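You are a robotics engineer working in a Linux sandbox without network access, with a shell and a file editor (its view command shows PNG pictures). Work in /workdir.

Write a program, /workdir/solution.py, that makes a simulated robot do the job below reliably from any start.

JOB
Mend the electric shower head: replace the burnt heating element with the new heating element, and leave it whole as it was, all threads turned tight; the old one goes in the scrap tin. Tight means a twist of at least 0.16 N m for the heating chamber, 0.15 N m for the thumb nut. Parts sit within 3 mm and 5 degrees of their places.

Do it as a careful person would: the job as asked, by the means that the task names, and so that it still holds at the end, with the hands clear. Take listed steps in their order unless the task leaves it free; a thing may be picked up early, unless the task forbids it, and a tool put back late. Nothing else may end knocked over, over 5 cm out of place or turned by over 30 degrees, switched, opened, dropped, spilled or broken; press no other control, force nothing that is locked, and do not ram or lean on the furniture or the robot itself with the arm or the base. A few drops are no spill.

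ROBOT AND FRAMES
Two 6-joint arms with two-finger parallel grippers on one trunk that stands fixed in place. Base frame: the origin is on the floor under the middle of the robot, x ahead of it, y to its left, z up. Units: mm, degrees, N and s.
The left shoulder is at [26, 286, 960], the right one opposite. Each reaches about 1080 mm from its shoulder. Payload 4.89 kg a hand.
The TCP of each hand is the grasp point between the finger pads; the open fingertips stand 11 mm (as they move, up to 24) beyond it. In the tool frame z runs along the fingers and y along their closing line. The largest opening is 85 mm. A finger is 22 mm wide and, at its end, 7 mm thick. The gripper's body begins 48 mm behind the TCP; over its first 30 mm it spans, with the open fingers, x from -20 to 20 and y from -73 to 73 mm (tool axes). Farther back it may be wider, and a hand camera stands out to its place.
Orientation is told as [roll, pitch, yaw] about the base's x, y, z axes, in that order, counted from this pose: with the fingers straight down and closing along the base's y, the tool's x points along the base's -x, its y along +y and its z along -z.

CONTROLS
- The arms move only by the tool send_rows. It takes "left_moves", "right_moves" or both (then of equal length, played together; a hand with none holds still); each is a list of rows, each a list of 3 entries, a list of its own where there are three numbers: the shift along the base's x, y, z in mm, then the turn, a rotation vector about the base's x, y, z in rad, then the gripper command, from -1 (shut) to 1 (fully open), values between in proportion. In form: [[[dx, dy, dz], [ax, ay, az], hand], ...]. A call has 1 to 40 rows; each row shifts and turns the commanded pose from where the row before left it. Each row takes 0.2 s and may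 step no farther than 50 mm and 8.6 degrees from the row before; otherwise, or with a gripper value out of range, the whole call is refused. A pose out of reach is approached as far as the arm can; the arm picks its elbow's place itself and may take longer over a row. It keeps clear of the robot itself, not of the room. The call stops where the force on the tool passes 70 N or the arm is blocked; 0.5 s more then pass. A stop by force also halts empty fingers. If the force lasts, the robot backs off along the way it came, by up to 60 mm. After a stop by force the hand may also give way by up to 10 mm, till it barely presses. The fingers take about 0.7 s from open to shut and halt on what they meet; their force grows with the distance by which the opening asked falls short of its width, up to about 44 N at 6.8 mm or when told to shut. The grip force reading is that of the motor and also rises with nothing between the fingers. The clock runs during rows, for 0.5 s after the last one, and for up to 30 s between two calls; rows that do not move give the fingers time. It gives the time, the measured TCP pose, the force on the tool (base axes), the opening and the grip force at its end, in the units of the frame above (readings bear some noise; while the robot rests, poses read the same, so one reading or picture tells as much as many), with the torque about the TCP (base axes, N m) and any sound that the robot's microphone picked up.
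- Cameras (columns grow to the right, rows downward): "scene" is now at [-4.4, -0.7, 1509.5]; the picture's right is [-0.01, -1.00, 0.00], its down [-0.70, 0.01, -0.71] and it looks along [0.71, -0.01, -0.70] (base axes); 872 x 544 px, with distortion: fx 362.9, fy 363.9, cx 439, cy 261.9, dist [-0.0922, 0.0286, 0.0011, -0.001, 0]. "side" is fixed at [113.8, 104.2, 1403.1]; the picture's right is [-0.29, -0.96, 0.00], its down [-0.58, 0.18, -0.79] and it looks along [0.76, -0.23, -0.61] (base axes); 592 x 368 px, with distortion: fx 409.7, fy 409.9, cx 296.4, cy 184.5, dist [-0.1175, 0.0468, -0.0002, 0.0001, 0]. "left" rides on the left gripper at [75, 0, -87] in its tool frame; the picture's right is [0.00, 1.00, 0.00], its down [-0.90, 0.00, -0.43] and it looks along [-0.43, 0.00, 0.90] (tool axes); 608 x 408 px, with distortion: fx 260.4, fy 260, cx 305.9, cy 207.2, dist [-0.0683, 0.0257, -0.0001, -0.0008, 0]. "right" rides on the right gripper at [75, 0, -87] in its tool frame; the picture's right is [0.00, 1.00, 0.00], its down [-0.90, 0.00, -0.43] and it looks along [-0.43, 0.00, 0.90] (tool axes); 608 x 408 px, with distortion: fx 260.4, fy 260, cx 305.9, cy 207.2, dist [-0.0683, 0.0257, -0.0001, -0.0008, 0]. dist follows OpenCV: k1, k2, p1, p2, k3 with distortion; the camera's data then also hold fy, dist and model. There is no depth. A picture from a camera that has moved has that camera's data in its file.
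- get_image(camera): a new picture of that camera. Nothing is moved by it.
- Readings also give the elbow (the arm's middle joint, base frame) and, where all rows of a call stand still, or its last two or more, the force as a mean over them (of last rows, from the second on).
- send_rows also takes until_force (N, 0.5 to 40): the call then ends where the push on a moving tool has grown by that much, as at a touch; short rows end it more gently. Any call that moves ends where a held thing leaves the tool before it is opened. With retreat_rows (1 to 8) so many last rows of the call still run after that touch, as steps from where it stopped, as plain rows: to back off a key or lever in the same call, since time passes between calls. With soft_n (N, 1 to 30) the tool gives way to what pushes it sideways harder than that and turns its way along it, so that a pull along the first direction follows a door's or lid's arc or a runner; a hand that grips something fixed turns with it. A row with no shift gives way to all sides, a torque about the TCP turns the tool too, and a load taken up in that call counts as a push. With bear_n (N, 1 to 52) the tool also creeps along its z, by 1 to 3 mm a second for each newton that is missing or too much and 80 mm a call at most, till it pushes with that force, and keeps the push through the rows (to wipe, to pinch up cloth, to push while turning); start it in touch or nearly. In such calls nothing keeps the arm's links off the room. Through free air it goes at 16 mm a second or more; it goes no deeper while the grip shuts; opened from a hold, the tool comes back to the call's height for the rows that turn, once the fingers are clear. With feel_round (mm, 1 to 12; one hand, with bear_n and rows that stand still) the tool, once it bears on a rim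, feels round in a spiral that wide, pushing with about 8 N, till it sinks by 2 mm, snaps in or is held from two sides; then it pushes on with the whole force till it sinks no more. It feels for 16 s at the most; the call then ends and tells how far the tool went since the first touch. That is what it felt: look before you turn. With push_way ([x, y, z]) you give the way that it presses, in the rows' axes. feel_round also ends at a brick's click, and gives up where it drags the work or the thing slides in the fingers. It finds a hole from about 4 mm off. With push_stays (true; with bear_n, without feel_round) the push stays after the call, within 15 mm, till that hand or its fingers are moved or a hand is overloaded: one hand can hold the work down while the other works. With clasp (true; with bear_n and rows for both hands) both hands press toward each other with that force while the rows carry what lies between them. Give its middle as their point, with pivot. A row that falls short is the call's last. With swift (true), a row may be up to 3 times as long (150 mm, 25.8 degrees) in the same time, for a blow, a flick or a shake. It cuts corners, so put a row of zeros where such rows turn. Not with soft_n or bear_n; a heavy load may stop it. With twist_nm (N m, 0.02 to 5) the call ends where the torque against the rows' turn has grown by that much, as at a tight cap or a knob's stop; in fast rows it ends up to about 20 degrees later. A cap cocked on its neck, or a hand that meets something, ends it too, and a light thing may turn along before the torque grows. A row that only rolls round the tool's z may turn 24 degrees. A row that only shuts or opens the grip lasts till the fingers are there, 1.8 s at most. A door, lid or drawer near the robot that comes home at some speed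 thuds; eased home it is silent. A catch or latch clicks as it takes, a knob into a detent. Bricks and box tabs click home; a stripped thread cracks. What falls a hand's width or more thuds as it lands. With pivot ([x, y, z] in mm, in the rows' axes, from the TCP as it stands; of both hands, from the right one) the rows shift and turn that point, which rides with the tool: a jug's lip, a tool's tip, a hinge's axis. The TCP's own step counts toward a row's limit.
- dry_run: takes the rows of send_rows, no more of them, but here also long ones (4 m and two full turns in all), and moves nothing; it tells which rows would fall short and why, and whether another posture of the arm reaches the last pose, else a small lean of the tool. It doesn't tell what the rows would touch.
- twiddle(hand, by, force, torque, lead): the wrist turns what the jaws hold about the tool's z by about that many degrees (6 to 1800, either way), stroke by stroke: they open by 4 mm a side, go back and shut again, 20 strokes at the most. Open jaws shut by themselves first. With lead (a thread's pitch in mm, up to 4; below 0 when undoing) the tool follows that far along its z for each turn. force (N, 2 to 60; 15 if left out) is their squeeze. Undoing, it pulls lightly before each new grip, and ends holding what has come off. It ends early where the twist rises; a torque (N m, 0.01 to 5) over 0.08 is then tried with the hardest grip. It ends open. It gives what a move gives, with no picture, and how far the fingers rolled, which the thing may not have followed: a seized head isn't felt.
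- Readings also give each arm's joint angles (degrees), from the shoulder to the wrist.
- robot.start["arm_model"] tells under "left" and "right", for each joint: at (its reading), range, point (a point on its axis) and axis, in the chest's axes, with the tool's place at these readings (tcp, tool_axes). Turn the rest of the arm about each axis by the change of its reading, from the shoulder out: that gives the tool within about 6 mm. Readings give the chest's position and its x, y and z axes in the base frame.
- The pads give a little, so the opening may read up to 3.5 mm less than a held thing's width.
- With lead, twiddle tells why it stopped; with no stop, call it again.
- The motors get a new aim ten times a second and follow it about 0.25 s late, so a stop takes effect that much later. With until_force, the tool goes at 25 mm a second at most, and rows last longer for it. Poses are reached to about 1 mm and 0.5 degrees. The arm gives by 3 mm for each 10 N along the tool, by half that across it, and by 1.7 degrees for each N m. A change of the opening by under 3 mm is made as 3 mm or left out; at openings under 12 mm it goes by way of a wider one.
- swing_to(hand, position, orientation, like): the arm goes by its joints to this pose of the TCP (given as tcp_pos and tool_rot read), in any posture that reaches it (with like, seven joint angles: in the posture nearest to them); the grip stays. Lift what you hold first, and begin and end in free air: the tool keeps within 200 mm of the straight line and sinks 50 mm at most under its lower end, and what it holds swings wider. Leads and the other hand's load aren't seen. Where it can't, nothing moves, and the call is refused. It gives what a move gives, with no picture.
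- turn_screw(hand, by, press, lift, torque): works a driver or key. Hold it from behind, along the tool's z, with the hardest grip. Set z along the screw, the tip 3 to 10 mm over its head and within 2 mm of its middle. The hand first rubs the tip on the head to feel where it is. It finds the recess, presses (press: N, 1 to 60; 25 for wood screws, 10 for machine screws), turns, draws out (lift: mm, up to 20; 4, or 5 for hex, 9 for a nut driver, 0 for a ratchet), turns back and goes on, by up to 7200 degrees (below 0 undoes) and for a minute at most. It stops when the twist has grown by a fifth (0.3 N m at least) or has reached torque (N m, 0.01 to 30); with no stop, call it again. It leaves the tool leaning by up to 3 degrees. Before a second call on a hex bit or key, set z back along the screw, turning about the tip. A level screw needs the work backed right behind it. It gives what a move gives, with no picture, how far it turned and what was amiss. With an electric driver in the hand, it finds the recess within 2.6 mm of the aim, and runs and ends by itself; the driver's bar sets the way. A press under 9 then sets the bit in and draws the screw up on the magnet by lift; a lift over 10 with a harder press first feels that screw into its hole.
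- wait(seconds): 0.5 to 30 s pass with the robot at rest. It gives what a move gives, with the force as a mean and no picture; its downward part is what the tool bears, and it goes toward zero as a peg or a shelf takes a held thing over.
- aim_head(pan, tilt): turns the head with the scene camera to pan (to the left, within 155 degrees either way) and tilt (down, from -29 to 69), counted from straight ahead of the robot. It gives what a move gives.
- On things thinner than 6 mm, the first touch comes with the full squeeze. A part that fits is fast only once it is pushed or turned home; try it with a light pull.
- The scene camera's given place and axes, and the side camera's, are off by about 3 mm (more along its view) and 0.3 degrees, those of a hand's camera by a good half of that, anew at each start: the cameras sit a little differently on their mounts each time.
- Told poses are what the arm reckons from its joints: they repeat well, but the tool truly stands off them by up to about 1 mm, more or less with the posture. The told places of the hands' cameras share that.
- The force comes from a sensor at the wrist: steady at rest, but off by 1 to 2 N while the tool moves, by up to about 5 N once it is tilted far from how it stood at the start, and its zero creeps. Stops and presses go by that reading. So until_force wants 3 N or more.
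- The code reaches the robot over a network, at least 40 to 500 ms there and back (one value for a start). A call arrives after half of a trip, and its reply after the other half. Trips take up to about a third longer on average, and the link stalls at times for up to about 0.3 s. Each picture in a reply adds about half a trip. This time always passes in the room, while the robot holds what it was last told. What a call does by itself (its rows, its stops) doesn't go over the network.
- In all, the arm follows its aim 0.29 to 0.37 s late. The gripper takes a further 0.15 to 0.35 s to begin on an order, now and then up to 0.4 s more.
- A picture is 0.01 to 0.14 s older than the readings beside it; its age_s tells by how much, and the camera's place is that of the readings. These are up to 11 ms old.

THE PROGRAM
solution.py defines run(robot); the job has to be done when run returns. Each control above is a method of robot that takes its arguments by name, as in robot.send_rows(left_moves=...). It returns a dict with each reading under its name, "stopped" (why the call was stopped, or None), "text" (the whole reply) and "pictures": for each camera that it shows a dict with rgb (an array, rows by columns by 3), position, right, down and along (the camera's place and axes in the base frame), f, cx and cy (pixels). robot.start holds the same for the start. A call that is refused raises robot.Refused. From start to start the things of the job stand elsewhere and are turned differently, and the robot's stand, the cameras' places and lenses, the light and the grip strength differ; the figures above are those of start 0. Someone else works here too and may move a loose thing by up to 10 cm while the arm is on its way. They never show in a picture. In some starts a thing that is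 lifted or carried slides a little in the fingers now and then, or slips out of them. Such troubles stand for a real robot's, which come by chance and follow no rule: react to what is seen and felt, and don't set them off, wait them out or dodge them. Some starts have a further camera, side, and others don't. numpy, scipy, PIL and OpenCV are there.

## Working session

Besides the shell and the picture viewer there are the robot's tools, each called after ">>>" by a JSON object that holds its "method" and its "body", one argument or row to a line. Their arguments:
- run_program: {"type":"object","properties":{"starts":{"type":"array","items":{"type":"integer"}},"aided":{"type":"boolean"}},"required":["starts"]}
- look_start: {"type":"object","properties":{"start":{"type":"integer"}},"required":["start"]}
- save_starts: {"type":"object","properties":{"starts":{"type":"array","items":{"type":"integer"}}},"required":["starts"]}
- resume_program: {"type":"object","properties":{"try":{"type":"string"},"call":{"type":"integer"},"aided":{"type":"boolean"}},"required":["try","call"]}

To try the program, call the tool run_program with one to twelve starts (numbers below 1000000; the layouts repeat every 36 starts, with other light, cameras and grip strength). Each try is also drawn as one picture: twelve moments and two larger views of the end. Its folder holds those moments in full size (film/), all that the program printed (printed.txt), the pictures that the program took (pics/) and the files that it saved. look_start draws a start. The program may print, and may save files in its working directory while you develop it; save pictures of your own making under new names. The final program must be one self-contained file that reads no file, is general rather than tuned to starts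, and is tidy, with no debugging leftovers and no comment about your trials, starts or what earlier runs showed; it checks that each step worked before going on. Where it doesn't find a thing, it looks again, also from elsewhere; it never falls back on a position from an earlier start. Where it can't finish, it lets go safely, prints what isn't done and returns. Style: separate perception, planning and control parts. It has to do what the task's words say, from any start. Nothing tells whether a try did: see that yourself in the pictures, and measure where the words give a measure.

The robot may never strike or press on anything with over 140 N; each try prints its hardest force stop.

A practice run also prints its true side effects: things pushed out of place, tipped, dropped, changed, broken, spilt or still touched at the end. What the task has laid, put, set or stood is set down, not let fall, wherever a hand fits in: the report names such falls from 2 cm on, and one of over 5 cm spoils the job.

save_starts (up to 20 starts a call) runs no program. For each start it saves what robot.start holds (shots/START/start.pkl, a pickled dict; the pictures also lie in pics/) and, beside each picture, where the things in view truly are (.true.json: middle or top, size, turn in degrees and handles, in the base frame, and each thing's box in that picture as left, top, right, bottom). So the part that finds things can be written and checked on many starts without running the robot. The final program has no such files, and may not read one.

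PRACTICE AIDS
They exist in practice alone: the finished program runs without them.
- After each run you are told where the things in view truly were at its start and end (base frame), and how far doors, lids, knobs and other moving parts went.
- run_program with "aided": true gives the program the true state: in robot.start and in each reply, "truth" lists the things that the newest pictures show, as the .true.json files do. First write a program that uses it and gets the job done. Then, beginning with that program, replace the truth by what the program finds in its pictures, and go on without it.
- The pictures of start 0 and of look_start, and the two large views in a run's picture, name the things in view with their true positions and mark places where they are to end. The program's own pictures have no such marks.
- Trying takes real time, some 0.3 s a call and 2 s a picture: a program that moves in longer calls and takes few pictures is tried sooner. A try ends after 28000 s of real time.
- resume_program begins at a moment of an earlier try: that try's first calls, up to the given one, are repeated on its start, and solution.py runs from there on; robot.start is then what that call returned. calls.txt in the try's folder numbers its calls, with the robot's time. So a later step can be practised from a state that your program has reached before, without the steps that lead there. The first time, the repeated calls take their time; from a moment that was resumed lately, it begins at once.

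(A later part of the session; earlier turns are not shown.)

```bash
cd /workdir && cat src/40_kin.py src/45_plan.py
```

```text
# ======================================================================================
# Planning
# ======================================================================================

HEADROOM = 16.0     # kept between a hand, or what it holds, and a thing that it passes over


class Kinematics:
    """Closed-form model of one arm, in its elbow-up posture, and the balls that fill its shape."""

    def __init__(self, start, hand):
        model = start["arm_model"][hand]
        points = np.array(model["point"], float)
        axes = np.array(model["axis"], float)
        self.side = 1.0 if hand == "right" else -1.0
        self.shoulder = points[0] + np.array(start["chest position"])
        across = axes[1]
        flat = points - np.outer(points @ across, across)
        tool_z = axes[6] * self.side
        self.upper = np.linalg.norm(flat[3] - flat[1])
        self.fore = np.linalg.norm(flat[4] - flat[3])
        self.wrist = abs((points[6] - points[5]) @ axes[5])
        self.flange = (np.array(model["tcp"]) - points[5]) @ tool_z
        self.offset = (points[5] - points[0]) @ across
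        self.limits = np.array(model["range"], float)[[0, 1, 3, 4, 5, 6]]

    def solve(self, positions, axes):
        """Joint angles (n by 6) and the arm's joints in space for n poses; NaN where out of reach."""
        positions, axes = np.reshape(positions, (-1, 3)), np.reshape(axes, (-1, 3, 3))
        tool_x, tool_z = axes[:, :, 0], axes[:, :, 2]
        centre = positions - self.flange * tool_z
        rel = centre - self.shoulder
        with np.errstate(invalid="ignore", divide="ignore"):
            swing = np.arctan2(rel[:, 1], rel[:, 0]) - np.arcsin(self.offset / np.hypot(rel[:, 0], rel[:, 1]))
            out = np.stack([np.cos(swing), np.sin(swing), 0 * swing], 1)
            across = np.cross(UP, out)
            link = np.cross(tool_z, across)
            link /= np.linalg.norm(link, axis=1, keepdims=True)
            knee = centre - self.wrist * link
            far, high = np.sum((knee - self.shoulder) * out, 1), knee[:, 2] - self.shoulder[2]
            bend = np.arccos((far ** 2 + high ** 2 - self.upper ** 2 - self.fore ** 2) / (2 * self.upper * self.fore))
            lift = np.arctan2(far, high) - np.arctan2(self.fore * np.sin(bend), self.upper + self.fore * np.cos(bend))
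            nod = lift + bend - np.arctan2(-link[:, 2], np.sum(link * out, 1))
            lean = np.arccos(self.side * np.sum(tool_z * across, 1))
        roll = self.side * np.arctan2(np.sum(np.cross(-link, tool_x) * tool_z, 1), -np.sum(link * tool_x, 1))
        angles = np.degrees(np.stack([self.side * swing, lift, bend, nod, lean, roll], 1))
        elbow = self.shoulder + self.upper * (np.sin(lift)[:, None] * out + np.cos(lift)[:, None] * UP)
        return angles, dict(across=across * self.side, elbow=elbow, knee=knee, link=link, centre=centre)

    def reaches(self, positions, axes, wrist=3.0):
        """Whether each pose is reached with the elbow bent and every joint short of its end."""
        angles, _ = self.solve(positions, axes)
        spare = np.array([4, 4, 14, 4, 4, wrist])
        with np.errstate(invalid="ignore"):
            inside = np.all((angles > self.limits[:, 0] + spare) & (angles < self.limits[:, 1] - spare), 1)
            return inside & (np.abs(angles[:, 4] - 90) < 68)

    def wrist_angle(self, pose):
        """The last joint's angle, counted as a turn about the tool's z."""
        return float(self.solve(pose.position, pose.axes)[0][0, 5] * self.side)

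    def glide(self, start, goal, step):
        """Poses at even steps from one pose to another, rolling the way round that the last joint allows."""
        normal = np.cross(start.axes[:, 2], goal.axes[:, 2])
        angle = np.arctan2(np.linalg.norm(normal), start.axes[:, 2] @ goal.axes[:, 2])
        swing = normal / max(np.linalg.norm(normal), 1e-9) * angle
        roll = bearing((start.axes.T @ Rotation.from_rotvec(-swing).as_matrix() @ goal.axes)[:, 0])
        roll += 360 * np.round(np.nan_to_num(self.wrist_angle(goal) - self.wrist_angle(start) - roll) / 360)
        shift = goal.position - start.position
        count = int(np.ceil(max(np.linalg.norm(shift) / step, np.hypot(np.degrees(angle), roll) / 8.3, 1)))
        return [Pose(start.position + shift * share,
                     Rotation.from_rotvec(swing * share).as_matrix() @ start.axes @ turn(UP, roll * share))
                for share in np.arange(1, count + 1) / count]

    def balls(self, positions, axes, opening, grasp=None):
        """Centres (n by m by 3) and radii (m) of balls that cover the arm, its hand and what it holds."""
        positions, axes = np.reshape(positions, (-1, 3)), np.reshape(axes, (-1, 3, 3))
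        _, j = self.solve(positions, axes)
        tool_z, across = axes[:, :, 2], j["across"]
        links = [(self.shoulder + 138 * across, j["elbow"] + 138 * across, 62, 8),
                 (j["elbow"] + 150 * across, j["elbow"] - 20 * across, 84, 4),
                 (j["elbow"] + 7 * across, j["knee"] - 127 * across, 46, 10),
                 (j["knee"] - 145 * across, j["knee"], 46, 5),
                 (j["knee"] - 25 * j["link"], j["centre"], 46, 4),
                 (j["centre"] - 25 * tool_z, j["centre"] + 95 * tool_z, 46, 4)]
        centres = [a + (b - a) * t for a, b, _, n in links for t in np.linspace(0, 1, n)]
        radii = [r for _, _, r, n in links for _ in range(n)]
        hand = np.concatenate([hand_balls(opening), grasp.balls()]) if grasp else hand_balls(opening)
        in_space = positions[:, None] + np.einsum("nij,mj->nmi", axes, hand[:, :3])
        return np.concatenate([np.stack(centres, 1), in_space], 1), np.concatenate([radii, hand[:, 3]])


def hand_balls(opening):
    """Balls (x, y, z, radius in the tool's frame) that cover the gripper and its camera."""
    half, tip = opening / 2, finger_reach(opening)
    balls = [(0, 0, -118, 42), (0, 0, -92, 40), (0, 0, -72, 28), (52, 0, -112, 20), (78, 0, -96, 24),
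             (-42, -10, -118, 20), (-42, 10, -118, 20), (-42, -10, -98, 20), (-42, 10, -98, 20)]
    for side in (-1, 1):
        balls += [(x, side * (half + 4), tip - z, 7) for x in (-6, 6) for z in (6, 18, 30)]
        balls += [(x, side * (half + 12), tip - 48, 14) for x in (-7, 7)]
        balls += [(0, side * (half * 0.5 + 36), -42, 17), (0, side * (half * 0.25 + 44), -68, 19)]
    return np.array(balls, float)



def gaps_to_posts(centres, radii, posts):
    """For each pose, the least gap between its balls and some upright cylinders."""
    low, high = centres.min((0, 1)) - 150, centres.max((0, 1)) + 150
    posts = posts[np.all((posts[:, :2] > low[:2]) & (posts[:, :2] < high[:2]), 1) & (posts[:, 3] > low[2])]
    gaps = np.full(len(centres), 100.0)
    for x, y, radius, top in posts:
        aside = np.hypot(centres[..., 0] - x, centres[..., 1] - y) - radius
        above = centres[..., 2] - top
        gap = np.hypot(np.maximum(aside, 0), np.maximum(above, 0)) + np.minimum(np.maximum(aside, above), 0)
        gaps = np.minimum(gaps, (gap - radii).min(1))
    return gaps


def gaps_to_balls(centres, radii, other_centres, other_radii):
    gaps = cdist(centres.reshape(-1, 3), other_centres.reshape(-1, 3)).reshape(*centres.shape[:2], -1)
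    return (gaps - radii[:, None] - np.ravel(other_radii)).min((1, 2))


def stand_off(hold, share=1.0):
    """A pose on the left hand's line of approach to the pipe. At its far end, the hand is higher than the head."""
    return hold.advanced(-90 * share).raised(60 * share)


class Planner:
    """Chooses poses and ways that an arm reaches, and that keep it clear of the things and of the other arm."""
    ARM_GAP = 8.0       # wanted between the two arms on top of what is wanted between an arm and a thing

    def __init__(self, layout, arms):
        self.layout, self.left, self.right = layout, arms["left"], arms["right"]
        self.tried_places = []

    def outward(self, xy):
        """The way from the right shoulder to a place."""
        return bearing(xy - self.right.model.shoulder[:2])

    def in_reach(self, xy, height):
        """Whether the upright right hand gets so high over a place."""
        return bool(self.right.model.reaches(at(xy, TABLE_Z + height), tool_axes(self.outward(xy)))[0])

    def within_reach(self, xy, height):
        """The nearest place to another over which the upright right hand gets so high."""
        places = (xy - back * heading(self.outward(xy)) for back in range(0, 300, 4))
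        return next((place for place in places if self.in_reach(place, height)), xy)

    def gaps(self, arm, poses, opening, grasp=None, but=()):
        """The room round the arm, and round what it holds, in each pose; far below zero if out of reach."""
        positions, axes = np.array([p.position for p in poses]), np.array([p.axes for p in poses])
        gaps = np.full(len(poses), -999.0)
        good = arm.model.reaches(positions, axes)
        if good.any():
            centres, radii = arm.model.balls(positions[good], axes[good], opening, grasp)
            other = self.left if arm is self.right else self.right
            gaps[good] = np.minimum(gaps_to_posts(centres, radii, self.layout.obstacles(but)),
                                    gaps_to_balls(centres, radii, *other.balls()) - self.ARM_GAP)
        return gaps

    def route(self, arm, goal, grasp=None, wanted=14.0):
        """Corners of a way through free air to a pose, or None. A long way leads over all that can be shifted."""
        start = arm.pose
        at_start, at_goal = self.gaps(arm, [start, goal], arm.opening, grasp)
        if at_goal < 0:
            return None
        over_all = TABLE_Z + self.layout.tallest + HEADROOM + (grasp.foot[2] if grasp else finger_reach(0))
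        ways = [[goal]] if distance(start.position, goal.position) < 25 else []
        for z in np.arange(over_all, TABLE_Z + 380, 20.0):
            up, over = start.at_least(z), goal.at_least(z)
            ways += [[up, over, goal], [up, Pose(up.position, goal.axes), over, goal], [up, Pose(over.position, start.axes), over, goal]]
        for least, corners in product((wanted, wanted / 3), ways):
            poses = [pose for a, b in zip([start] + corners, corners) for pose in arm.model.glide(a, b, 12.0)]
            from_ends = cdist([pose.position for pose in poses], [start.position, goal.position])
            needed = np.minimum((0.1 * from_ends + (max(at_start, -30), at_goal)).min(1) - 1, least)
            if np.all(self.gaps(arm, poses, arm.opening, grasp) >= needed):
                return corners
        return None

    def best_yaw(self, poses_at, opening, grasp=None, but=(), yaws=None, prefer=None):
        """The right hand's yaw whose poses, as poses_at(yaw) gives them, leave room, near a preferred one; and that room."""
        prefer = self.right.pose.yaw if prefer is None else prefer
        yaws = prefer + np.arange(-180.0, 180.0, 15.0) if yaws is None else np.asarray(yaws, float)
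        poses = [pose for yaw in yaws for pose in poses_at(yaw)]
        gaps = self.gaps(self.right, poses, opening, grasp, but).reshape(len(yaws), -1).min(1)
        best = np.argmax(np.minimum(gaps, 16.0) - np.abs(wrap(yaws - prefer)) / 45.0)
        return float(yaws[best]), float(gaps[best])

    def turned_back(self, xy):
        """The yaw from which the upright right hand has most room to turn clockwise over a place."""
        pose = Pose.upright(xy, TABLE_Z + STUD_TOP, self.outward(xy))
        return pose.yaw + self.right.model.wrist_angle(pose) + WRIST_RANGE

    def lookout(self, xy, side, grasp):
        """A pose from which the right hand's camera sees a place from above and from some side, or None."""
        yaw = self.outward(xy) + side
        poses = [Pose.upright(xy - back * heading(yaw), TABLE_Z + height, yaw)
                 for back in (30, 90, 150, 210) for height in (220, 280)]
        gaps = self.gaps(self.right, poses, self.right.opening, grasp)
        return next((pose for pose, gap in zip(poses, gaps) if gap > 20), None)

    def work_poses(self):
        """Poses of the right hand that span its work at the head."""
        grasp = Grasp.planned(CHAMBER)
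        return [grasp.upright(self.layout.head.xy, CHAMBER.seat + lift, yaw) for lift in (0, 50, 100) for yaw in range(0, 360, 20)]

    def hold_poses(self, right_poses):
        """Poses in which the left hand takes the pipe and leaves room for some poses of the right hand, the best first."""
        head = self.layout.head
        pipe, across = at(heading(head.yaw), 0), at(heading(head.yaw + 90), 0)
        grip = head.point(PIPE_GRIP, 0, PIPE_HEIGHT)
        centres, radii = self.right.model.balls([p.position for p in right_poses], [p.axes for p in right_poses], CHAMBER.width + 16)
        posts, found = self.layout.obstacles(but=("pipe",)), []
        for lean, roll, flip in product(range(-12, 66, 4), range(-48, 49, 8), (0, 180)):
            pose = Pose.upright(grip, grip[2] + 13.0, head.yaw + flip).turned(across, lean, grip).turned(pipe, roll, grip)
            way = [stand_off(pose, share) for share in (0, 0.15, 0.3, 0.5, 1)]
            positions, axes = [p.position for p in way], [p.axes for p in way]
            if not self.left.model.reaches(positions, axes, wrist=12.0).all():
                continue
            balls, sizes = self.left.model.balls(positions, axes, PIPE_OPENING)
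            to_things = gaps_to_posts(balls, sizes, posts).min()
            to_table = (balls[..., 2] - sizes).min() - TABLE_Z
            to_right = gaps_to_balls(balls[::2], sizes, centres, np.broadcast_to(radii, centres.shape[:2])).min()
            if min(to_things - 4, to_table - 1, to_right - 8) > 0:
                worth = min(to_things, 18) + min(to_table, 8) + min(to_right, 26) - abs(roll) / 5 - abs(lean - 50) / 10
                found.append((worth, pose))
        return [pose for _, pose in sorted(found, key=lambda pair: -pair[0])]

    def can_work(self):
        """Whether both hands can do their share where the head is."""
        return self.in_reach(self.layout.head.xy, STUD_TOP + HEADROOM + FACE.hang + 5) and bool(self.hold_poses(self.work_poses()))

    def way_to_pipe(self, right_poses):
        """The best pose to hold the pipe in, and the left hand's way to its stand-off."""
        for pose in self.hold_poses(right_poses):
            corners = self.route(self.left, stand_off(pose), wanted=35.0)
            if corners:
                return pose, corners
        raise Failure("the left hand cannot reach the shower head's pipe")

    def resting_place(self, grasp):
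        """A free spot near the head, not tried before and off the way to its pipe, with the yaw to set a part down in."""
        part, head = grasp.part, self.layout.head
        places = grid(head.xy, 324, 324, 12).reshape(-1, 2)
        kept_free = [(*xy, 10) for xy in self.tried_places + [head.point(along, 0, 0)[:2] for along in (120, 150, 180)]]
        posts = np.concatenate([self.layout.obstacles()[:, :3], kept_free])
        room = np.minimum((cdist(places, posts[:, :2]) - posts[:, 2]).min(1), self.layout.table.room_at(places) - 15)
        reach = np.linalg.norm(places - self.right.model.shoulder[:2], axis=1)
        cost = np.linalg.norm(places - head.xy, axis=1) + np.maximum(reach - 820, 0)
        for margin, wanted in ((42, 15), (30, 10), (18, 6)):
            free = np.flatnonzero(room > part.radius + margin)
            for xy in places[free[np.argsort(cost[free])]][:250]:
                def column(yaw):
                    return [grasp.upright(xy, lift, yaw) for lift in (0, 40, 80, STUD_TOP + HEADROOM)]

                if self.in_reach(xy, STUD_TOP + HEADROOM + part.hang + 5):
                    yaw, gap = self.best_yaw(column, part.width + 26, grasp)
                    if gap > wanted:
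                        self.tried_places.append(xy)
                        return Spot(xy, yaw)
        raise Failure(f"there is no free place for the {part.name}")

    def tin_pose(self, grasp):
        """A pose that lays the held element, leaning far over, on the tin's floor."""
        tin, found = self.layout.tin, []
        for lean, way, flip in product(range(20, 56, 5), range(-90, 91, 15), (0, 180)):
            outward = self.outward(tin.xy) + way
            foot = at(tin.xy + 18 * heading(outward), TABLE_Z + TIN_FLOOR + 6)
            pose = grasp.tool_pose(foot, tool_axes(outward, -lean) @ turn(UP, flip))
            gap = self.gaps(self.right, [pose, pose.raised(35), pose.raised(70)], grasp.part.width + 14, grasp).min()
            found.append((min(gap, 14.0) * 2 - abs(lean - 40) / 2 - abs(way) / 15, gap, pose))
        _, gap, pose = max(found, key=lambda entry: entry[0])
        if gap < 1:
            raise Blocked("the scrap tin is out of reach")
        return pose
```

```bash
cd /workdir && cat src/50_control.py
```

```text
# ======================================================================================
# Control
# ======================================================================================

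class Arm:
    """Moves one arm and its fingers, and gives its readings."""
    GIVE = 0.3      # mm for each N along the tool
    SLACK = 1.3     # how far the measured pose may be from the commanded one in free air

    def __init__(self, rig, hand):
        self.rig, self.hand = rig, hand
        self.model = Kinematics(rig.readings, hand)
        self.aim, self.asked = self.pose, self.opening
        self.held_width = None
        self.idle_lift = self.idle_twist = 0.0

    def _reading(self, name):
        return self.rig.readings[f"{self.hand}_{name}"]

    @property
    def pose(self):
        return Pose(np.array(self._reading("tcp_pos"), float), tool_axes(*self._reading("tool_rot")[::-1]))

    @property
    def opening(self):
        return float(self._reading("gripper_width"))

    @property
    def lift(self):
        """The upward force on the tool."""
        return self._reading("wrist_force")[2] - self.idle_lift

    @property
    def twist(self):
        """The torque on the tool about the vertical."""
        return self._reading("ft_torque")[2] - self.idle_twist

    def tare(self):
        """Take the force and torque in free air as zero."""
        self.rest()
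        self.idle_lift, self.idle_twist = self._reading("wrist_force")[2], self._reading("ft_torque")[2]

    def balls(self):
        centres, radii = self.model.balls(self.pose.position, self.pose.axes, self.opening)
        return centres[0], radii

    def send(self, steps, still=0, **options):
        """Run steps of (shift, rotation vector), then rest for some rows. Returns why it stopped, or None."""
        fingers = float(np.clip(self.asked / 42.5 - 1, -1, 1))
        steps = list(steps) + [(np.zeros(3), np.zeros(3))] * still
        for first in range(0, len(steps), 40):
            batch = steps[first:first + 40]
            rows = [[shift.tolist(), rotation.tolist(), fingers] for shift, rotation in batch]
            reply = self.rig.call("send_rows", **{f"{self.hand}_moves": rows}, **options)
            stopped = reply["stopped"] or next((name for name in reply if "out of reach" in name), None)
            self._note(batch, stopped, options)
            if self.held_width and not self._holds(self.held_width):
                self.held_width = None
                raise Setback(f"what the {self.hand} hand held has slipped out")
            if stopped:
                return stopped
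        return None

    def _note(self, steps, stopped, options):
        """Keep track of the commanded pose, which the measured one follows only roughly."""
        start, seen = self.aim, self.pose
        for shift, rotation in steps:
            self.aim = Pose(self.aim.position + shift, Rotation.from_rotvec(rotation).as_matrix() @ self.aim.axes)
        line = self.aim.position - start.position
        if stopped and "row's line" in stopped and line.any():
            self.aim = start.shifted(line * ((seen.position - start.position) @ line) / (line @ line))
        elif stopped or not self.held_width and np.linalg.norm(seen.position - self.aim.position) > self.SLACK:
            self.aim = seen
        elif "bear_n" in options:
            self.aim = self.aim.raised(seen.position[2] - self.GIVE * options["bear_n"] - self.aim.position[2])

    def follow(self, poses, **options):
        steps = [(b.position - a.position, Rotation.from_matrix(b.axes @ a.axes.T).as_rotvec())
                 for a, b in zip([self.aim] + poses, poses)]
        return self.send(steps, **options)

    def move(self, corners, step=45.0):
        """Go through free air along straight lines, pausing at each corner."""
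        poses, here = [], self.aim
        for corner in corners:
            if np.linalg.norm(corner.position - here.position) + 100 * np.abs(corner.axes - here.axes).max() > 0.3:
                poses += ([here] if poses else []) + self.model.glide(here, corner, step)
                here = corner
        stopped = self.follow(poses)
        if not stopped and np.linalg.norm(self.pose.position - here.position) > self.SLACK:
            self.aim = self.pose
            stopped = self.follow(self.model.glide(self.aim, here, step))
        if stopped:
            raise Blocked(f"the {self.hand} hand was stopped on its way")

    def feel(self, goal, force, step=5.0):
        """Go slowly toward a pose, and tell whether something was touched on the way."""
        return bool(self.follow(self.model.glide(self.aim, goal, step), until_force=force))

    def nudge(self, height, step=1.5, still=2):
        """Raise (or lower) the commanded pose, whatever load the tool bears."""
        count = max(int(np.ceil(abs(height) / step)), 1)
        self.send([(UP * height / count, np.zeros(3))] * count, still)

    def ease(self):
        """Rise or sink till the tool hardly pushes or pulls."""
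        for _ in range(5):
            if abs(self.lift) > 2.0:
                self.nudge(1.4 * self.GIVE * self.lift, 3.0, 3)

    def untwist(self):
        """Turn till the tool hardly twists."""
        self.rest()
        for _ in range(8):
            if abs(self.twist) > 0.06:
                self.roll(1.5 * np.sign(self.twist), still=3)

    def tug(self):
        """Pull lightly at what the fingers hold, and tell whether it is fast."""
        start = self.pose.position[2]
        for _ in range(8):
            self.nudge(1.5, still=3)
            if self.lift < -3.5:
                self.ease()
                return True
            if self.pose.position[2] > start + 3.5:
                break
        return False

    def roll(self, degrees, rise=0.0, step=22.0, **options):
        """Turn the upright tool about the vertical, anticlockwise as seen from above. Returns why it stopped, or None."""
        count = max(int(np.ceil(abs(degrees) / step)), 1)
        return self.send([(UP * rise / count, UP * np.radians(degrees) / count)] * count, **options)

    def roll_room(self):
        """How far the upright tool can still turn clockwise (below zero) and anticlockwise."""
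        wrist = self.model.wrist_angle(self.pose)
        return wrist - WRIST_RANGE, wrist + WRIST_RANGE

    def rest(self):
        """Stand still for a moment, so that the force readings are steady."""
        self.send([], still=3)

    def open(self, opening):
        self.asked, self.held_width = min(opening, 85.0), None
        if abs(self.opening - self.asked) > 2:
            self.send([], still=2)

    def grip(self, width, squeeze=0.0):
        """Shut the fingers, and tell whether they hold something of that width."""
        self.asked = squeeze
        self.send([], still=2)
        self.held_width = width if self._holds(width) else None
        return bool(self.held_width)

    def _holds(self, width):
        return max(width - 4.5, self.asked + 1.2) < self.opening < width + 2.5


class Rig:
    """The robot, with its latest readings, its arms and its cameras."""

    def __init__(self, robot):
        self.robot, self.readings = robot, dict(robot.start)
        self.arms = {hand: Arm(self, hand) for hand in ("left", "right")}
        self.mount = np.zeros(6)
        self.heard = ""

    def call(self, control, **arguments):
        reply = getattr(self.robot, control)(**arguments)
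        self.readings.update(reply)
        self.heard += str(reply.get("heard") or "")
        return reply

    def view(self, camera, picture):
        arms = {hand: (arm.pose, arm.opening, *arm.balls()) for hand, arm in self.arms.items()}
        view = View(picture, arms, camera if camera in arms else None)
        return view.correct(self.mount) if camera == "right" else view

    def first_views(self):
        return [self.view(camera, picture) for camera, picture in self.robot.start["pictures"].items()]

    def look(self, camera):
        return self.view(camera, self.call("get_image", camera=camera)["pictures"][camera])

    def face(self, xy):
        """Turn the scene camera toward a place on the table."""
        sight = at(xy, TABLE_Z) - self.robot.start["pictures"]["scene"]["position"]
        self.call("aim_head", pan=bearing(sight), tilt=min(bearing((np.hypot(*sight[:2]), -sight[2])), 65.0))
```

```bash
cd /workdir && cat src/60_job.py
```

```text
# ======================================================================================
# The job
# ======================================================================================

class Bench:
    """The robot at its table: it gets the hands about, and keeps track of where the things are."""
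    LEFT_REST = Pose.upright((450, 420), 1080, 0)
    OVERVIEW = 305.0    # height of the TCP over the table at which the hand passes over everything
    HOVER = 42.0        # height of the TCP over a thing that is looked at

    def __init__(self, robot):
        self.rig = Rig(robot)
        self.left, self.right = self.rig.arms["left"], self.rig.arms["right"]
        self.layout = Layout(TableMap())
        self.planner = Planner(self.layout, self.rig.arms)
        self.grasp = None

    # ---- getting about ----

    def go(self, goal):
        """Take the right hand, with what it holds, through free air to a pose."""
        corners = self.planner.route(self.right, goal, self.grasp)
        if corners is None:
            raise Blocked("the right hand has no free way")
        self.right.move(corners, 32.0 if self.grasp else 45.0)

    def rise(self, height, step=15.0):
        """Take the right hand straight up to a height over the table."""
        self.right.move([self.right.aim.at_least(TABLE_Z + height)], step)

    def foot_height(self):
        """Of the held part, over the table."""
        return self.right.pose.point(self.grasp.foot)[2] - TABLE_Z

    def hold_head(self):
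        """Take the head by its pipe, while the right hand's camera watches from above."""
        head, before = self.layout.head, copy(self.layout.head)
        pose = self.near_pipe(self.planner.work_poses())
        seen = self.see_head(self.look())
        self.close_on_pipe(seen and pose.turned(UP, head.yaw - before.yaw, before.pose.position).shifted(at(head.xy - before.xy, 0)))

    def draw_back(self):
        """Slide the head to where both hands can work on it, with the right hand out of the way."""
        layout, left = self.layout, self.left
        self.go(self.planner.lookout(layout.tin.xy, 0, self.grasp) or self.right.aim)
        self.close_on_pipe(self.near_pipe([self.right.pose]))
        start, layout.head.xy = layout.head.xy, layout.home
        left.move([left.aim.shifted(at(layout.home - start, 0))], 5.0)
        self.release_head()

    def near_pipe(self, right_poses):
        """Bring the open left hand near the pipe, and give the pose to take it in."""
        self.left.open(PIPE_OPENING)
        pose, corners = self.planner.way_to_pipe(right_poses)
        self.left.move(corners)
        return pose

    def close_on_pipe(self, pose):
        if not pose or self.left.feel(pose, 12.0) or not self.left.grip(2 * PIPE_RADIUS):
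            self.release_head()
            self.seek_head()
            raise Setback("the shower head's pipe was not where it had been")

    def release_head(self):
        """Let go of the pipe, and take the left hand out of the way."""
        left = self.left
        if left.held_width or left.opening < PIPE_OPENING:
            left.open(PIPE_OPENING)
        if left.pose.position[2] < TABLE_Z + STUD_TOP + HEADROOM:
            left.move([stand_off(left.aim)], 15.0)
        left.move(self.planner.route(left, self.LEFT_REST, wanted=35.0) or [self.LEFT_REST])

    # ---- looking ----

    def look(self):
        """A view from the right hand. It also tells how a held part sits in the fingers."""
        view = self.rig.look("right")
        if self.grasp:
            self.grasp = find_held(view, self.grasp) or self.grasp
            return view.past(self.grasp)
        return view

    def views_of(self, xy, sides):
        """Views of a place from above, from one side after another."""
        for side in sides:
            pose = self.planner.lookout(xy, side, self.grasp)
            if pose and self.planner.route(self.right, pose, self.grasp):
                self.go(pose)
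                yield self.look()

    def seek(self, name, near, find):
        """Look for a thing round a place, and then all over the table; find(view, tiles) gives its spot or None."""
        tiles = self.layout.table.tiles()
        elsewhere = sorted(self.layout.table.tiles(4 * TILE), key=lambda xy: distance(xy, near))
        for count, xy in enumerate([near, near] + elsewhere):
            if count == 1:
                self.release_head()
            for view in self.views_of(xy, ((0, 100, -100), (180, 50, -50), (0,))[min(count, 2)]):
                spot = find(view, tiles[np.linalg.norm(tiles - xy, axis=1) < (150 if count == 0 else 220)])
                if spot:
                    return spot
        raise Failure(f"the {name} is nowhere to be seen")

    def seek_thing(self, name, shape, spot):
        others = self.layout.places(but=spot)
        spot.move_to(self.seek(name, spot.xy, lambda view, tiles: find_within([view], shape, tiles, others)))

    def seek_head(self):
        head, fitted = self.layout.head, self.layout.fitted
        head.move_to(self.seek("shower head", head.xy, lambda view, tiles: find_head(view, tiles, fitted)))

    def see_head(self, view):
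        """Correct the head's place, and tell whether it is seen there."""
        seen = find_near(view, with_pipe(self.layout.fitted), self.layout.head)
        if seen:
            self.layout.head.move_to(seen)
        return bool(seen)

    def hover(self, name, shape, spot, pose_over):
        """Bring the right hand over a thing and see just where it is. If it has been moved, follow it."""
        for attempt in range(5):
            self.go(pose_over(attempt))
            seen = find_near(self.look(), shape, spot)
            if not seen:
                self.seek_thing(name, shape, spot)
            elif spot.move_to(seen) < 5.0:
                return
        raise Setback(f"the {name} was not seen from close by")

    def survey(self):
        """Find the table and the things on it."""
        layout, table = self.layout, self.layout.table
        views = self.rig.first_views()
        table.add(views)
        head = find_within(views, head_shape(layout.fitted), table.tiles())
        middle = head.xy if head else table.tiles().mean(0)
        outward = self.planner.outward(middle)
        self.left.move([self.LEFT_REST])
        self.right.move([Pose.upright(middle - 130 * heading(outward), TABLE_Z + self.OVERVIEW, outward)])
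        self.rig.face(middle)
        views += [self.rig.look("scene"), self.look()]
        table.add(views[-2:])
        layout.head = find_within(views, head_shape(layout.fitted), table.tiles()) or Spot(middle)
        layout.block = find_within(views, BLOCK, table.tiles(), layout.places()) or Spot(middle)
        layout.tin = find_within(views, TIN, table.tiles(), layout.places()) or Spot(middle)
        layout.map_clutter()
        self.seek_head()
        self.measure_head()
        self.seek_thing("spare element", BLOCK, layout.block)
        self.seek_thing("scrap tin", TIN, layout.tin)
        layout.map_clutter()

    def measure_head(self):
        """Look at the head from all round, which also tells how the camera sits on the hand."""
        layout, head, views = self.layout, self.layout.head, []
        middle = self.planner.outward(head.xy) - 10
        layout.home = self.planner.within_reach(head.xy, 225)
        for height, side in ((220, -45), (220, 135), (160, 45), (160, -135)):
            self.go(Pose.upright(layout.home, TABLE_Z + height, middle + side))
            views.append(self.look())
        layout.table.add(views)
        views = [view for view in views if self.see_head(view)]
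        if len(views) < 3:
            raise Setback("the shower head was not seen from all round")
        spot, self.rig.mount = calibrate(views, head, layout.fitted)
        head.move_to(spot)

    def see_in_tin(self):
        """Whether something lies in the scrap tin, as seen from where the hand is or else from other sides."""
        tin = self.layout.tin
        for view in chain([self.look()], self.views_of(tin.xy, (0, 60, -60))):
            seen = find_near(view, TIN, tin)
            if seen and lies_in_tin(view, seen):
                return True
        return False

    def locate(self, part):
        """Find a part that has got away below the right hand."""
        layout, spot = self.layout, Spot(self.right.pose.position[:2])
        if distance(spot.xy, layout.head.xy) < 30 and find_seated(self.look(), layout.head, part) is not None:
            layout.fitted.append(part)
        elif part is NEW and distance(spot.xy, layout.block.xy) < 30 and find_near(self.look(), SPARE, layout.block):
            layout.in_block.append(part)
        elif part is OLD and distance(spot.xy, layout.tin.xy) < 150 and self.see_in_tin():
            layout.in_tin.append(part)
        else:
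            self.seek_thing(part.name, SHAPES[part], spot)
            layout.laid[part] = spot


class Repair(Bench):
    """Takes the shower head apart, swaps the element and builds the head up again."""
    TRIES = 6
    FAR_LEAN = 25.0     # of the fingers, to fetch a part that is too far out for the upright hand
    SPOTS_CLOSE_BY = sorted(grid((0, 0), 1.8, 1.8, 0.9).reshape(-1, 2), key=np.linalg.norm)[:21]

    def run(self):
        outer = (NUT, SEAL, FACE, SIEVE, CHAMBER)
        steps = ([("take off", part, self.lay_aside) for part in outer]
                 + [("scrap", OLD, self.scrap), ("plug in", NEW, self.plug_in)]
                 + [("put back", part, self.put_on) for part in reversed(outer)])
        try:
            self.persist(self.survey)
            while steps:
                self.persist(self.bring, *steps[0][1:])
                steps.pop(0)
        except Exception as error:
            print(f"Stopped: {error}. Not done: " + ", ".join(f"{verb} the {part.name}" for verb, part, _ in steps) + ".")
        self.withdraw()

    def persist(self, step, *arguments):
        """Do a step, and after a setback do it afresh."""
        setback = None
        for _ in range(self.TRIES):
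            try:
                if setback:
                    self.get_clear(isinstance(setback, Blocked))
                return step(*arguments)
            except Setback as error:
                print(f"Setback: {error}.")
                setback = error
        raise Failure(setback)

    def get_clear(self, blocked):
        """Lift the right hand clear, with a part only if that is loose. If a way was blocked, clear the left hand away."""
        right = self.right
        if self.grasp and (not right.held_width or self.grasp.part in self.layout.fitted):
            right.open(self.grasp.part.width + 16)
            self.grasp = None
        self.rise(self.layout.tallest + HEADROOM + (self.grasp.foot[2] if self.grasp else self.HOVER))
        if blocked:
            self.release_head()

    def withdraw(self):
        """Put down what is still held, and take both hands clear."""
        with suppress(Exception):
            self.get_clear(False)
            if self.grasp:
                self.lay_aside(self.grasp.part)
        with suppress(Exception):
            if self.right.held_width:
                self.right.feel(self.right.aim.raised(-self.foot_height() - 5), 4.0)
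                self.let_go(self.layout.tallest)
        with suppress(Exception):
            self.release_head()
        with suppress(Exception):
            self.rise(220.0)

    def bring(self, part, deliver):
        """Take a part from wherever it is, and deliver it."""
        layout = self.layout
        if not self.grasp and not layout.has(part):
            self.locate(part)
        if part in layout.fitted:
            self.take_off(part)
        elif part in layout.laid or part in layout.in_block:
            self.pick_up(part)
        while self.grasp and self.grasp.lean:
            self.lay_aside(part)
            self.pick_up(part)
        if self.grasp:
            deliver(part)

    # ---- taking and letting go ----

    def close_on(self, grasp, spot, height):
        """Go down round a part that stands so high over a spot, and take it."""
        right, part = self.right, grasp.part
        if right.feel(grasp.upright(spot.xy, height, right.aim.yaw), 8.0):
            raise Setback(f"the fingers met something over the {part.name}")
        if not right.grip(part.width, part.squeeze):
            right.open(part.width + 16)
            raise Setback(f"the fingers missed the {part.name}")
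        self.grasp = grasp.taken(right.pose, spot, height)

    def let_go(self, top):
        """Open the fingers, and rise over a height."""
        self.right.open(self.grasp.part.width + 16)
        self.grasp = None
        self.rise(top + self.HOVER, 20.0)

    # ---- at the table ----

    def over_part(self, part, spot, shape, height):
        """Bring the open right hand over a part that stands so high over a spot, and give the grasp to take it in."""
        grasp, clear = None, part.height + 10 + self.HOVER

        def poses_at(yaw):
            return [grasp.upright(spot.xy, height + lift, yaw) for lift in (0, 20, clear - part.hang)]

        def pose_over(attempt):
            nonlocal grasp
            grasp = Grasp.planned(part, 0.0 if self.planner.in_reach(spot.xy, STUD_TOP + HEADROOM + part.hang) else self.FAR_LEAN)
            yaw, room = self.planner.best_yaw(poses_at, self.right.opening, but=(part,), prefer=self.right.aim.yaw + 30 * attempt)
            if room < 12 and self.left.held_width:
                self.release_head()
                return pose_over(attempt)
            return poses_at(yaw)[-1]

        self.hover(part.name, shape, spot, pose_over)
        return grasp

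    def lay_aside(self, part):
        spot = self.planner.resting_place(self.grasp)
        self.go(self.grasp.upright(spot.xy, HEADROOM + 4, spot.yaw))
        self.look()
        if not self.right.feel(self.grasp.upright(spot.xy, -9, spot.yaw), 3.5, 2.5) or self.foot_height() > 9:
            raise Setback(f"the {part.name} did not meet the table")
        spot = self.layout.laid[part] = Spot(spot.xy, spot.yaw + self.grasp.spin)
        self.let_go(part.height + 10)
        if not find_near(self.look(), SHAPES[part], spot):
            self.seek_thing(part.name, SHAPES[part], spot)

    def pick_up(self, part):
        """Take a part from the table or, the spare element, from its block."""
        layout, right = self.layout, self.right
        spare = part in layout.in_block
        spot, shape, height = (layout.block, BLOCK, ELEMENT_IN_BLOCK) if spare else (layout.laid[part], SHAPES[part], 0.0)
        right.open(part.width + 24)
        self.close_on(self.over_part(part, spot, shape, height), spot, height)
        layout.take(part)
        self.rise(height + HEADROOM + part.hang, 6.0)
        if spare:
            self.rise(height + 54 + part.hang)
            slot = find_near(self.look(), SLOT, spot) or spot
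            self.grasp.spin = slot.yaw - right.pose.yaw

    def scrap(self, part):
        right, tin = self.right, self.layout.tin
        self.hover("scrap tin", TIN, tin, lambda attempt: self.planner.tin_pose(self.grasp).raised(70 + 15 * attempt))
        pose = self.planner.tin_pose(self.grasp)
        self.go(pose.raised(70))
        right.move([pose.raised(14)], 15.0)
        right.feel(pose.raised(-12), 3.5, 2.0)
        if not find_near(self.look(), TIN, tin):
            raise Setback("the scrap tin was not under the hand")
        self.let_go(right.aim.position[2] - TABLE_Z + 40)
        if not self.see_in_tin():
            raise Setback(f"the {part.name} was not seen in the scrap tin")
        self.layout.in_tin.append(part)

    # ---- at the head ----

    def over_head(self, part, yaws=None, prefer=None):
        """Have the left hand hold the head, and bring the right one over it, turned so that it can go down to a part's seat."""
        layout, newly_held = self.layout, not self.left.held_width

        def pose_over(yaws, prefer):
            grasp = self.grasp or Grasp.planned(part)
            over = layout.head_top + (HEADROOM if self.grasp else self.HOVER - part.hang)
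            yaw, _ = self.planner.best_yaw(lambda yaw: [grasp.upright(layout.head.xy, height, yaw) for height in (over, part.seat)],
                                           part.width + 18, but=PARTS, yaws=yaws, prefer=prefer)
            return grasp.upright(layout.head.xy, over, yaw)

        if newly_held:
            if not self.planner.can_work():
                self.draw_back()
            self.go(pose_over(layout.head.yaw + np.array([90.0, -90.0]), None))
            self.hold_head()
        self.go(pose_over(yaws, prefer))
        view = self.look()
        if newly_held or FACE not in layout.fitted:     # the face has too much play to tell a small shift by
            self.see_head(view)

    def take_off(self, part):
        """Free a part from the head and lift it clear."""
        layout = self.layout
        self.right.open(part.width + 18)
        self.over_head(part)
        if part.pitch:
            self.unscrew(part)
        else:
            self.close_on(Grasp.planned(part), layout.head, part.seat)
        layout.take(part)
        self.right.nudge(12.0, 2.0, 0)
        self.rise(layout.head_top + HEADROOM + self.grasp.foot[2], 12.0)

    def regrip(self, part, rise, clockwise):
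        """Open, turn the wrist as far as it goes one way, and take a part again that stands so high over its seat."""
        right = self.right
        right.open(part.width + 14)
        self.grasp = None
        right.roll(right.roll_room()[0 if clockwise else 1])
        right.tare()
        self.close_on(Grasp.planned(part), self.layout.head, part.seat + rise)

    def unscrew(self, part):
        right, rise = self.right, 0.0
        for stroke in range(part.strokes):
            self.regrip(part, min(rise, part.thread), clockwise=True)
            if stroke == 0:
                right.roll(30.0, step=5.0)
            turn_by = right.roll_room()[1]
            right.roll(turn_by, part.pitch * turn_by / 360, 18.0)
            rise += part.pitch * turn_by / 360
            if rise > part.thread - 1.5 * part.pitch and not right.tug():
                return
        raise Setback(f"the {part.name} did not come off its thread")

    def lower_into_place(self, yaw, rim, has_gone_in):
        """Lower the held part past a rim till it rests, there and at spots close by, till has_gone_in(count of tries)."""
        right, part, head = self.right, self.grasp.part, self.layout.head
        right.tare()
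        if right.feel(self.grasp.upright(head.xy, rim + 10, yaw), 6.0):
            raise Setback(f"the {part.name} met something over its place")
        for count, offset in enumerate(self.SPOTS_CLOSE_BY):
            right.move([self.grasp.upright(head.xy + offset, rim + 5, yaw)], 12.0)
            right.feel(self.grasp.upright(head.xy + offset, part.seat + part.thread - 9, yaw), 4.0, 2.5)
            if has_gone_in(count):
                return
            right.nudge(4.0, 4.0, 0)
        if part is not NEW:     # set down and taken afresh, it sits true in the fingers; an element cannot stand on its blade
            self.get_clear(False)
            self.lay_aside(part)
        raise Setback(f"the {part.name} did not go into its place")

    def leave_fitted(self, part):
        """Let go of a part on the head, and see that it does not stand proud."""
        self.let_go(self.layout.head_top)
        rise = find_seated(self.look(), self.layout.head, part)
        if rise is not None and rise > 3.5:
            raise Setback(f"the {part.name} was not down on its seat")

    def plug_in(self, part):
        """The element's blade goes into a slot that runs along the pipe."""
        right, head = self.right, self.layout.head
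        self.over_head(part, head.yaw - self.grasp.spin + np.array([0.0, 180.0]))
        yaw = right.aim.yaw + wrap(head.yaw - self.grasp.spin - right.aim.yaw, 180)
        self.lower_into_place(yaw, SOCKET_TOP, lambda count: self.foot_height() < SOCKET_TOP - 4 or self.wind_in(min(21 + 7 * count, 91)))
        self.rig.heard = ""
        for _ in range(16):
            right.nudge(-1.5, still=3)
            if right.lift > (20.0 if "snap" in self.rig.heard else 32.0):
                break
        right.ease()
        if "snap" not in self.rig.heard and not right.tug():
            raise Setback(f"the {part.name} did not snap in")
        self.layout.fitted.append(part)
        self.leave_fitted(part)

    def wind_in(self, reach):
        """Turn the element to and fro on the socket's rim, with a light push, and tell whether its blade drops in."""
        right, start, turned = self.right, self.foot_height(), 0
        least, most = right.roll_room()
        for goal in (2, -2, *range(-7, -reach - 1, -7), *range(0, reach + 1, 7)):
            if least < goal < most:
                right.roll(goal - turned, step=0.5 if abs(goal) == 2 else 1.2 if abs(goal - turned) < 10 else 4.0, bear_n=5.0)
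                turned = goal
            if self.foot_height() < start - 3.0 or abs(right.twist) > 0.2:
                right.untwist()
                return True
        return False

    def put_on(self, part):
        layout, right = self.layout, self.right
        rim = {CHAMBER: RING_TOP, FACE: STUD_TOP - FACE_ROOF, NUT: STUD_TOP + 3}.get(part, STUD_TOP)
        if part.pitch:
            self.over_head(part, [self.planner.turned_back(layout.head.xy)])
            self.lower_into_place(right.aim.yaw, rim, lambda _: self.catch_thread(part))
        else:
            self.over_head(part, prefer=layout.head.yaw - self.grasp.spin)
            self.lower_into_place(right.aim.yaw, rim, lambda _: self.foot_height() < (rim + part.seat) / 2)
        layout.fitted.append(part)
        if part.pitch:
            self.screw_on(part)
        self.leave_fitted(part)

    def catch_thread(self, part):
        """Turn a part clockwise with a light push, and tell whether its thread has taken."""
        self.right.roll(self.right.roll_room()[0], step=part.pace, bear_n=4.0, twist_nm=0.11)
        return self.right.tug()

    def screw_on(self, part):
        right, rise = self.right, part.thread - part.pitch * WRIST_RANGE / 180
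        for _ in range(part.strokes):
            self.regrip(part, max(rise, 0.0), clockwise=False)
            turn_by = right.roll_room()[0]
            if right.roll(turn_by, part.pitch * turn_by / 360, part.pace, twist_nm=0.11) and self.tighten(part):
                return
            rise += part.pitch * turn_by / 360
        raise Setback(f"the {part.name} did not come tight")

    def tighten(self, part):
        """Turn on in small steps, and tell whether the twist has come well over what is asked for."""
        right, most = self.right, 0.0
        for count in range(60):
            if right.roll_room()[0] > -3:
                self.regrip(part, 0.0, clockwise=False)
            right.roll(-3.0, still=3)
            most = max(most, right.twist)
            slipping = right.twist < most - 0.07
            if most > part.twist or slipping and most > part.least_twist + 0.07:
                return True
            if count > 10 and most < 0.08:
                return False
        return most > part.least_twist + 0.03


def run(robot):
    Repair(robot).run()
```

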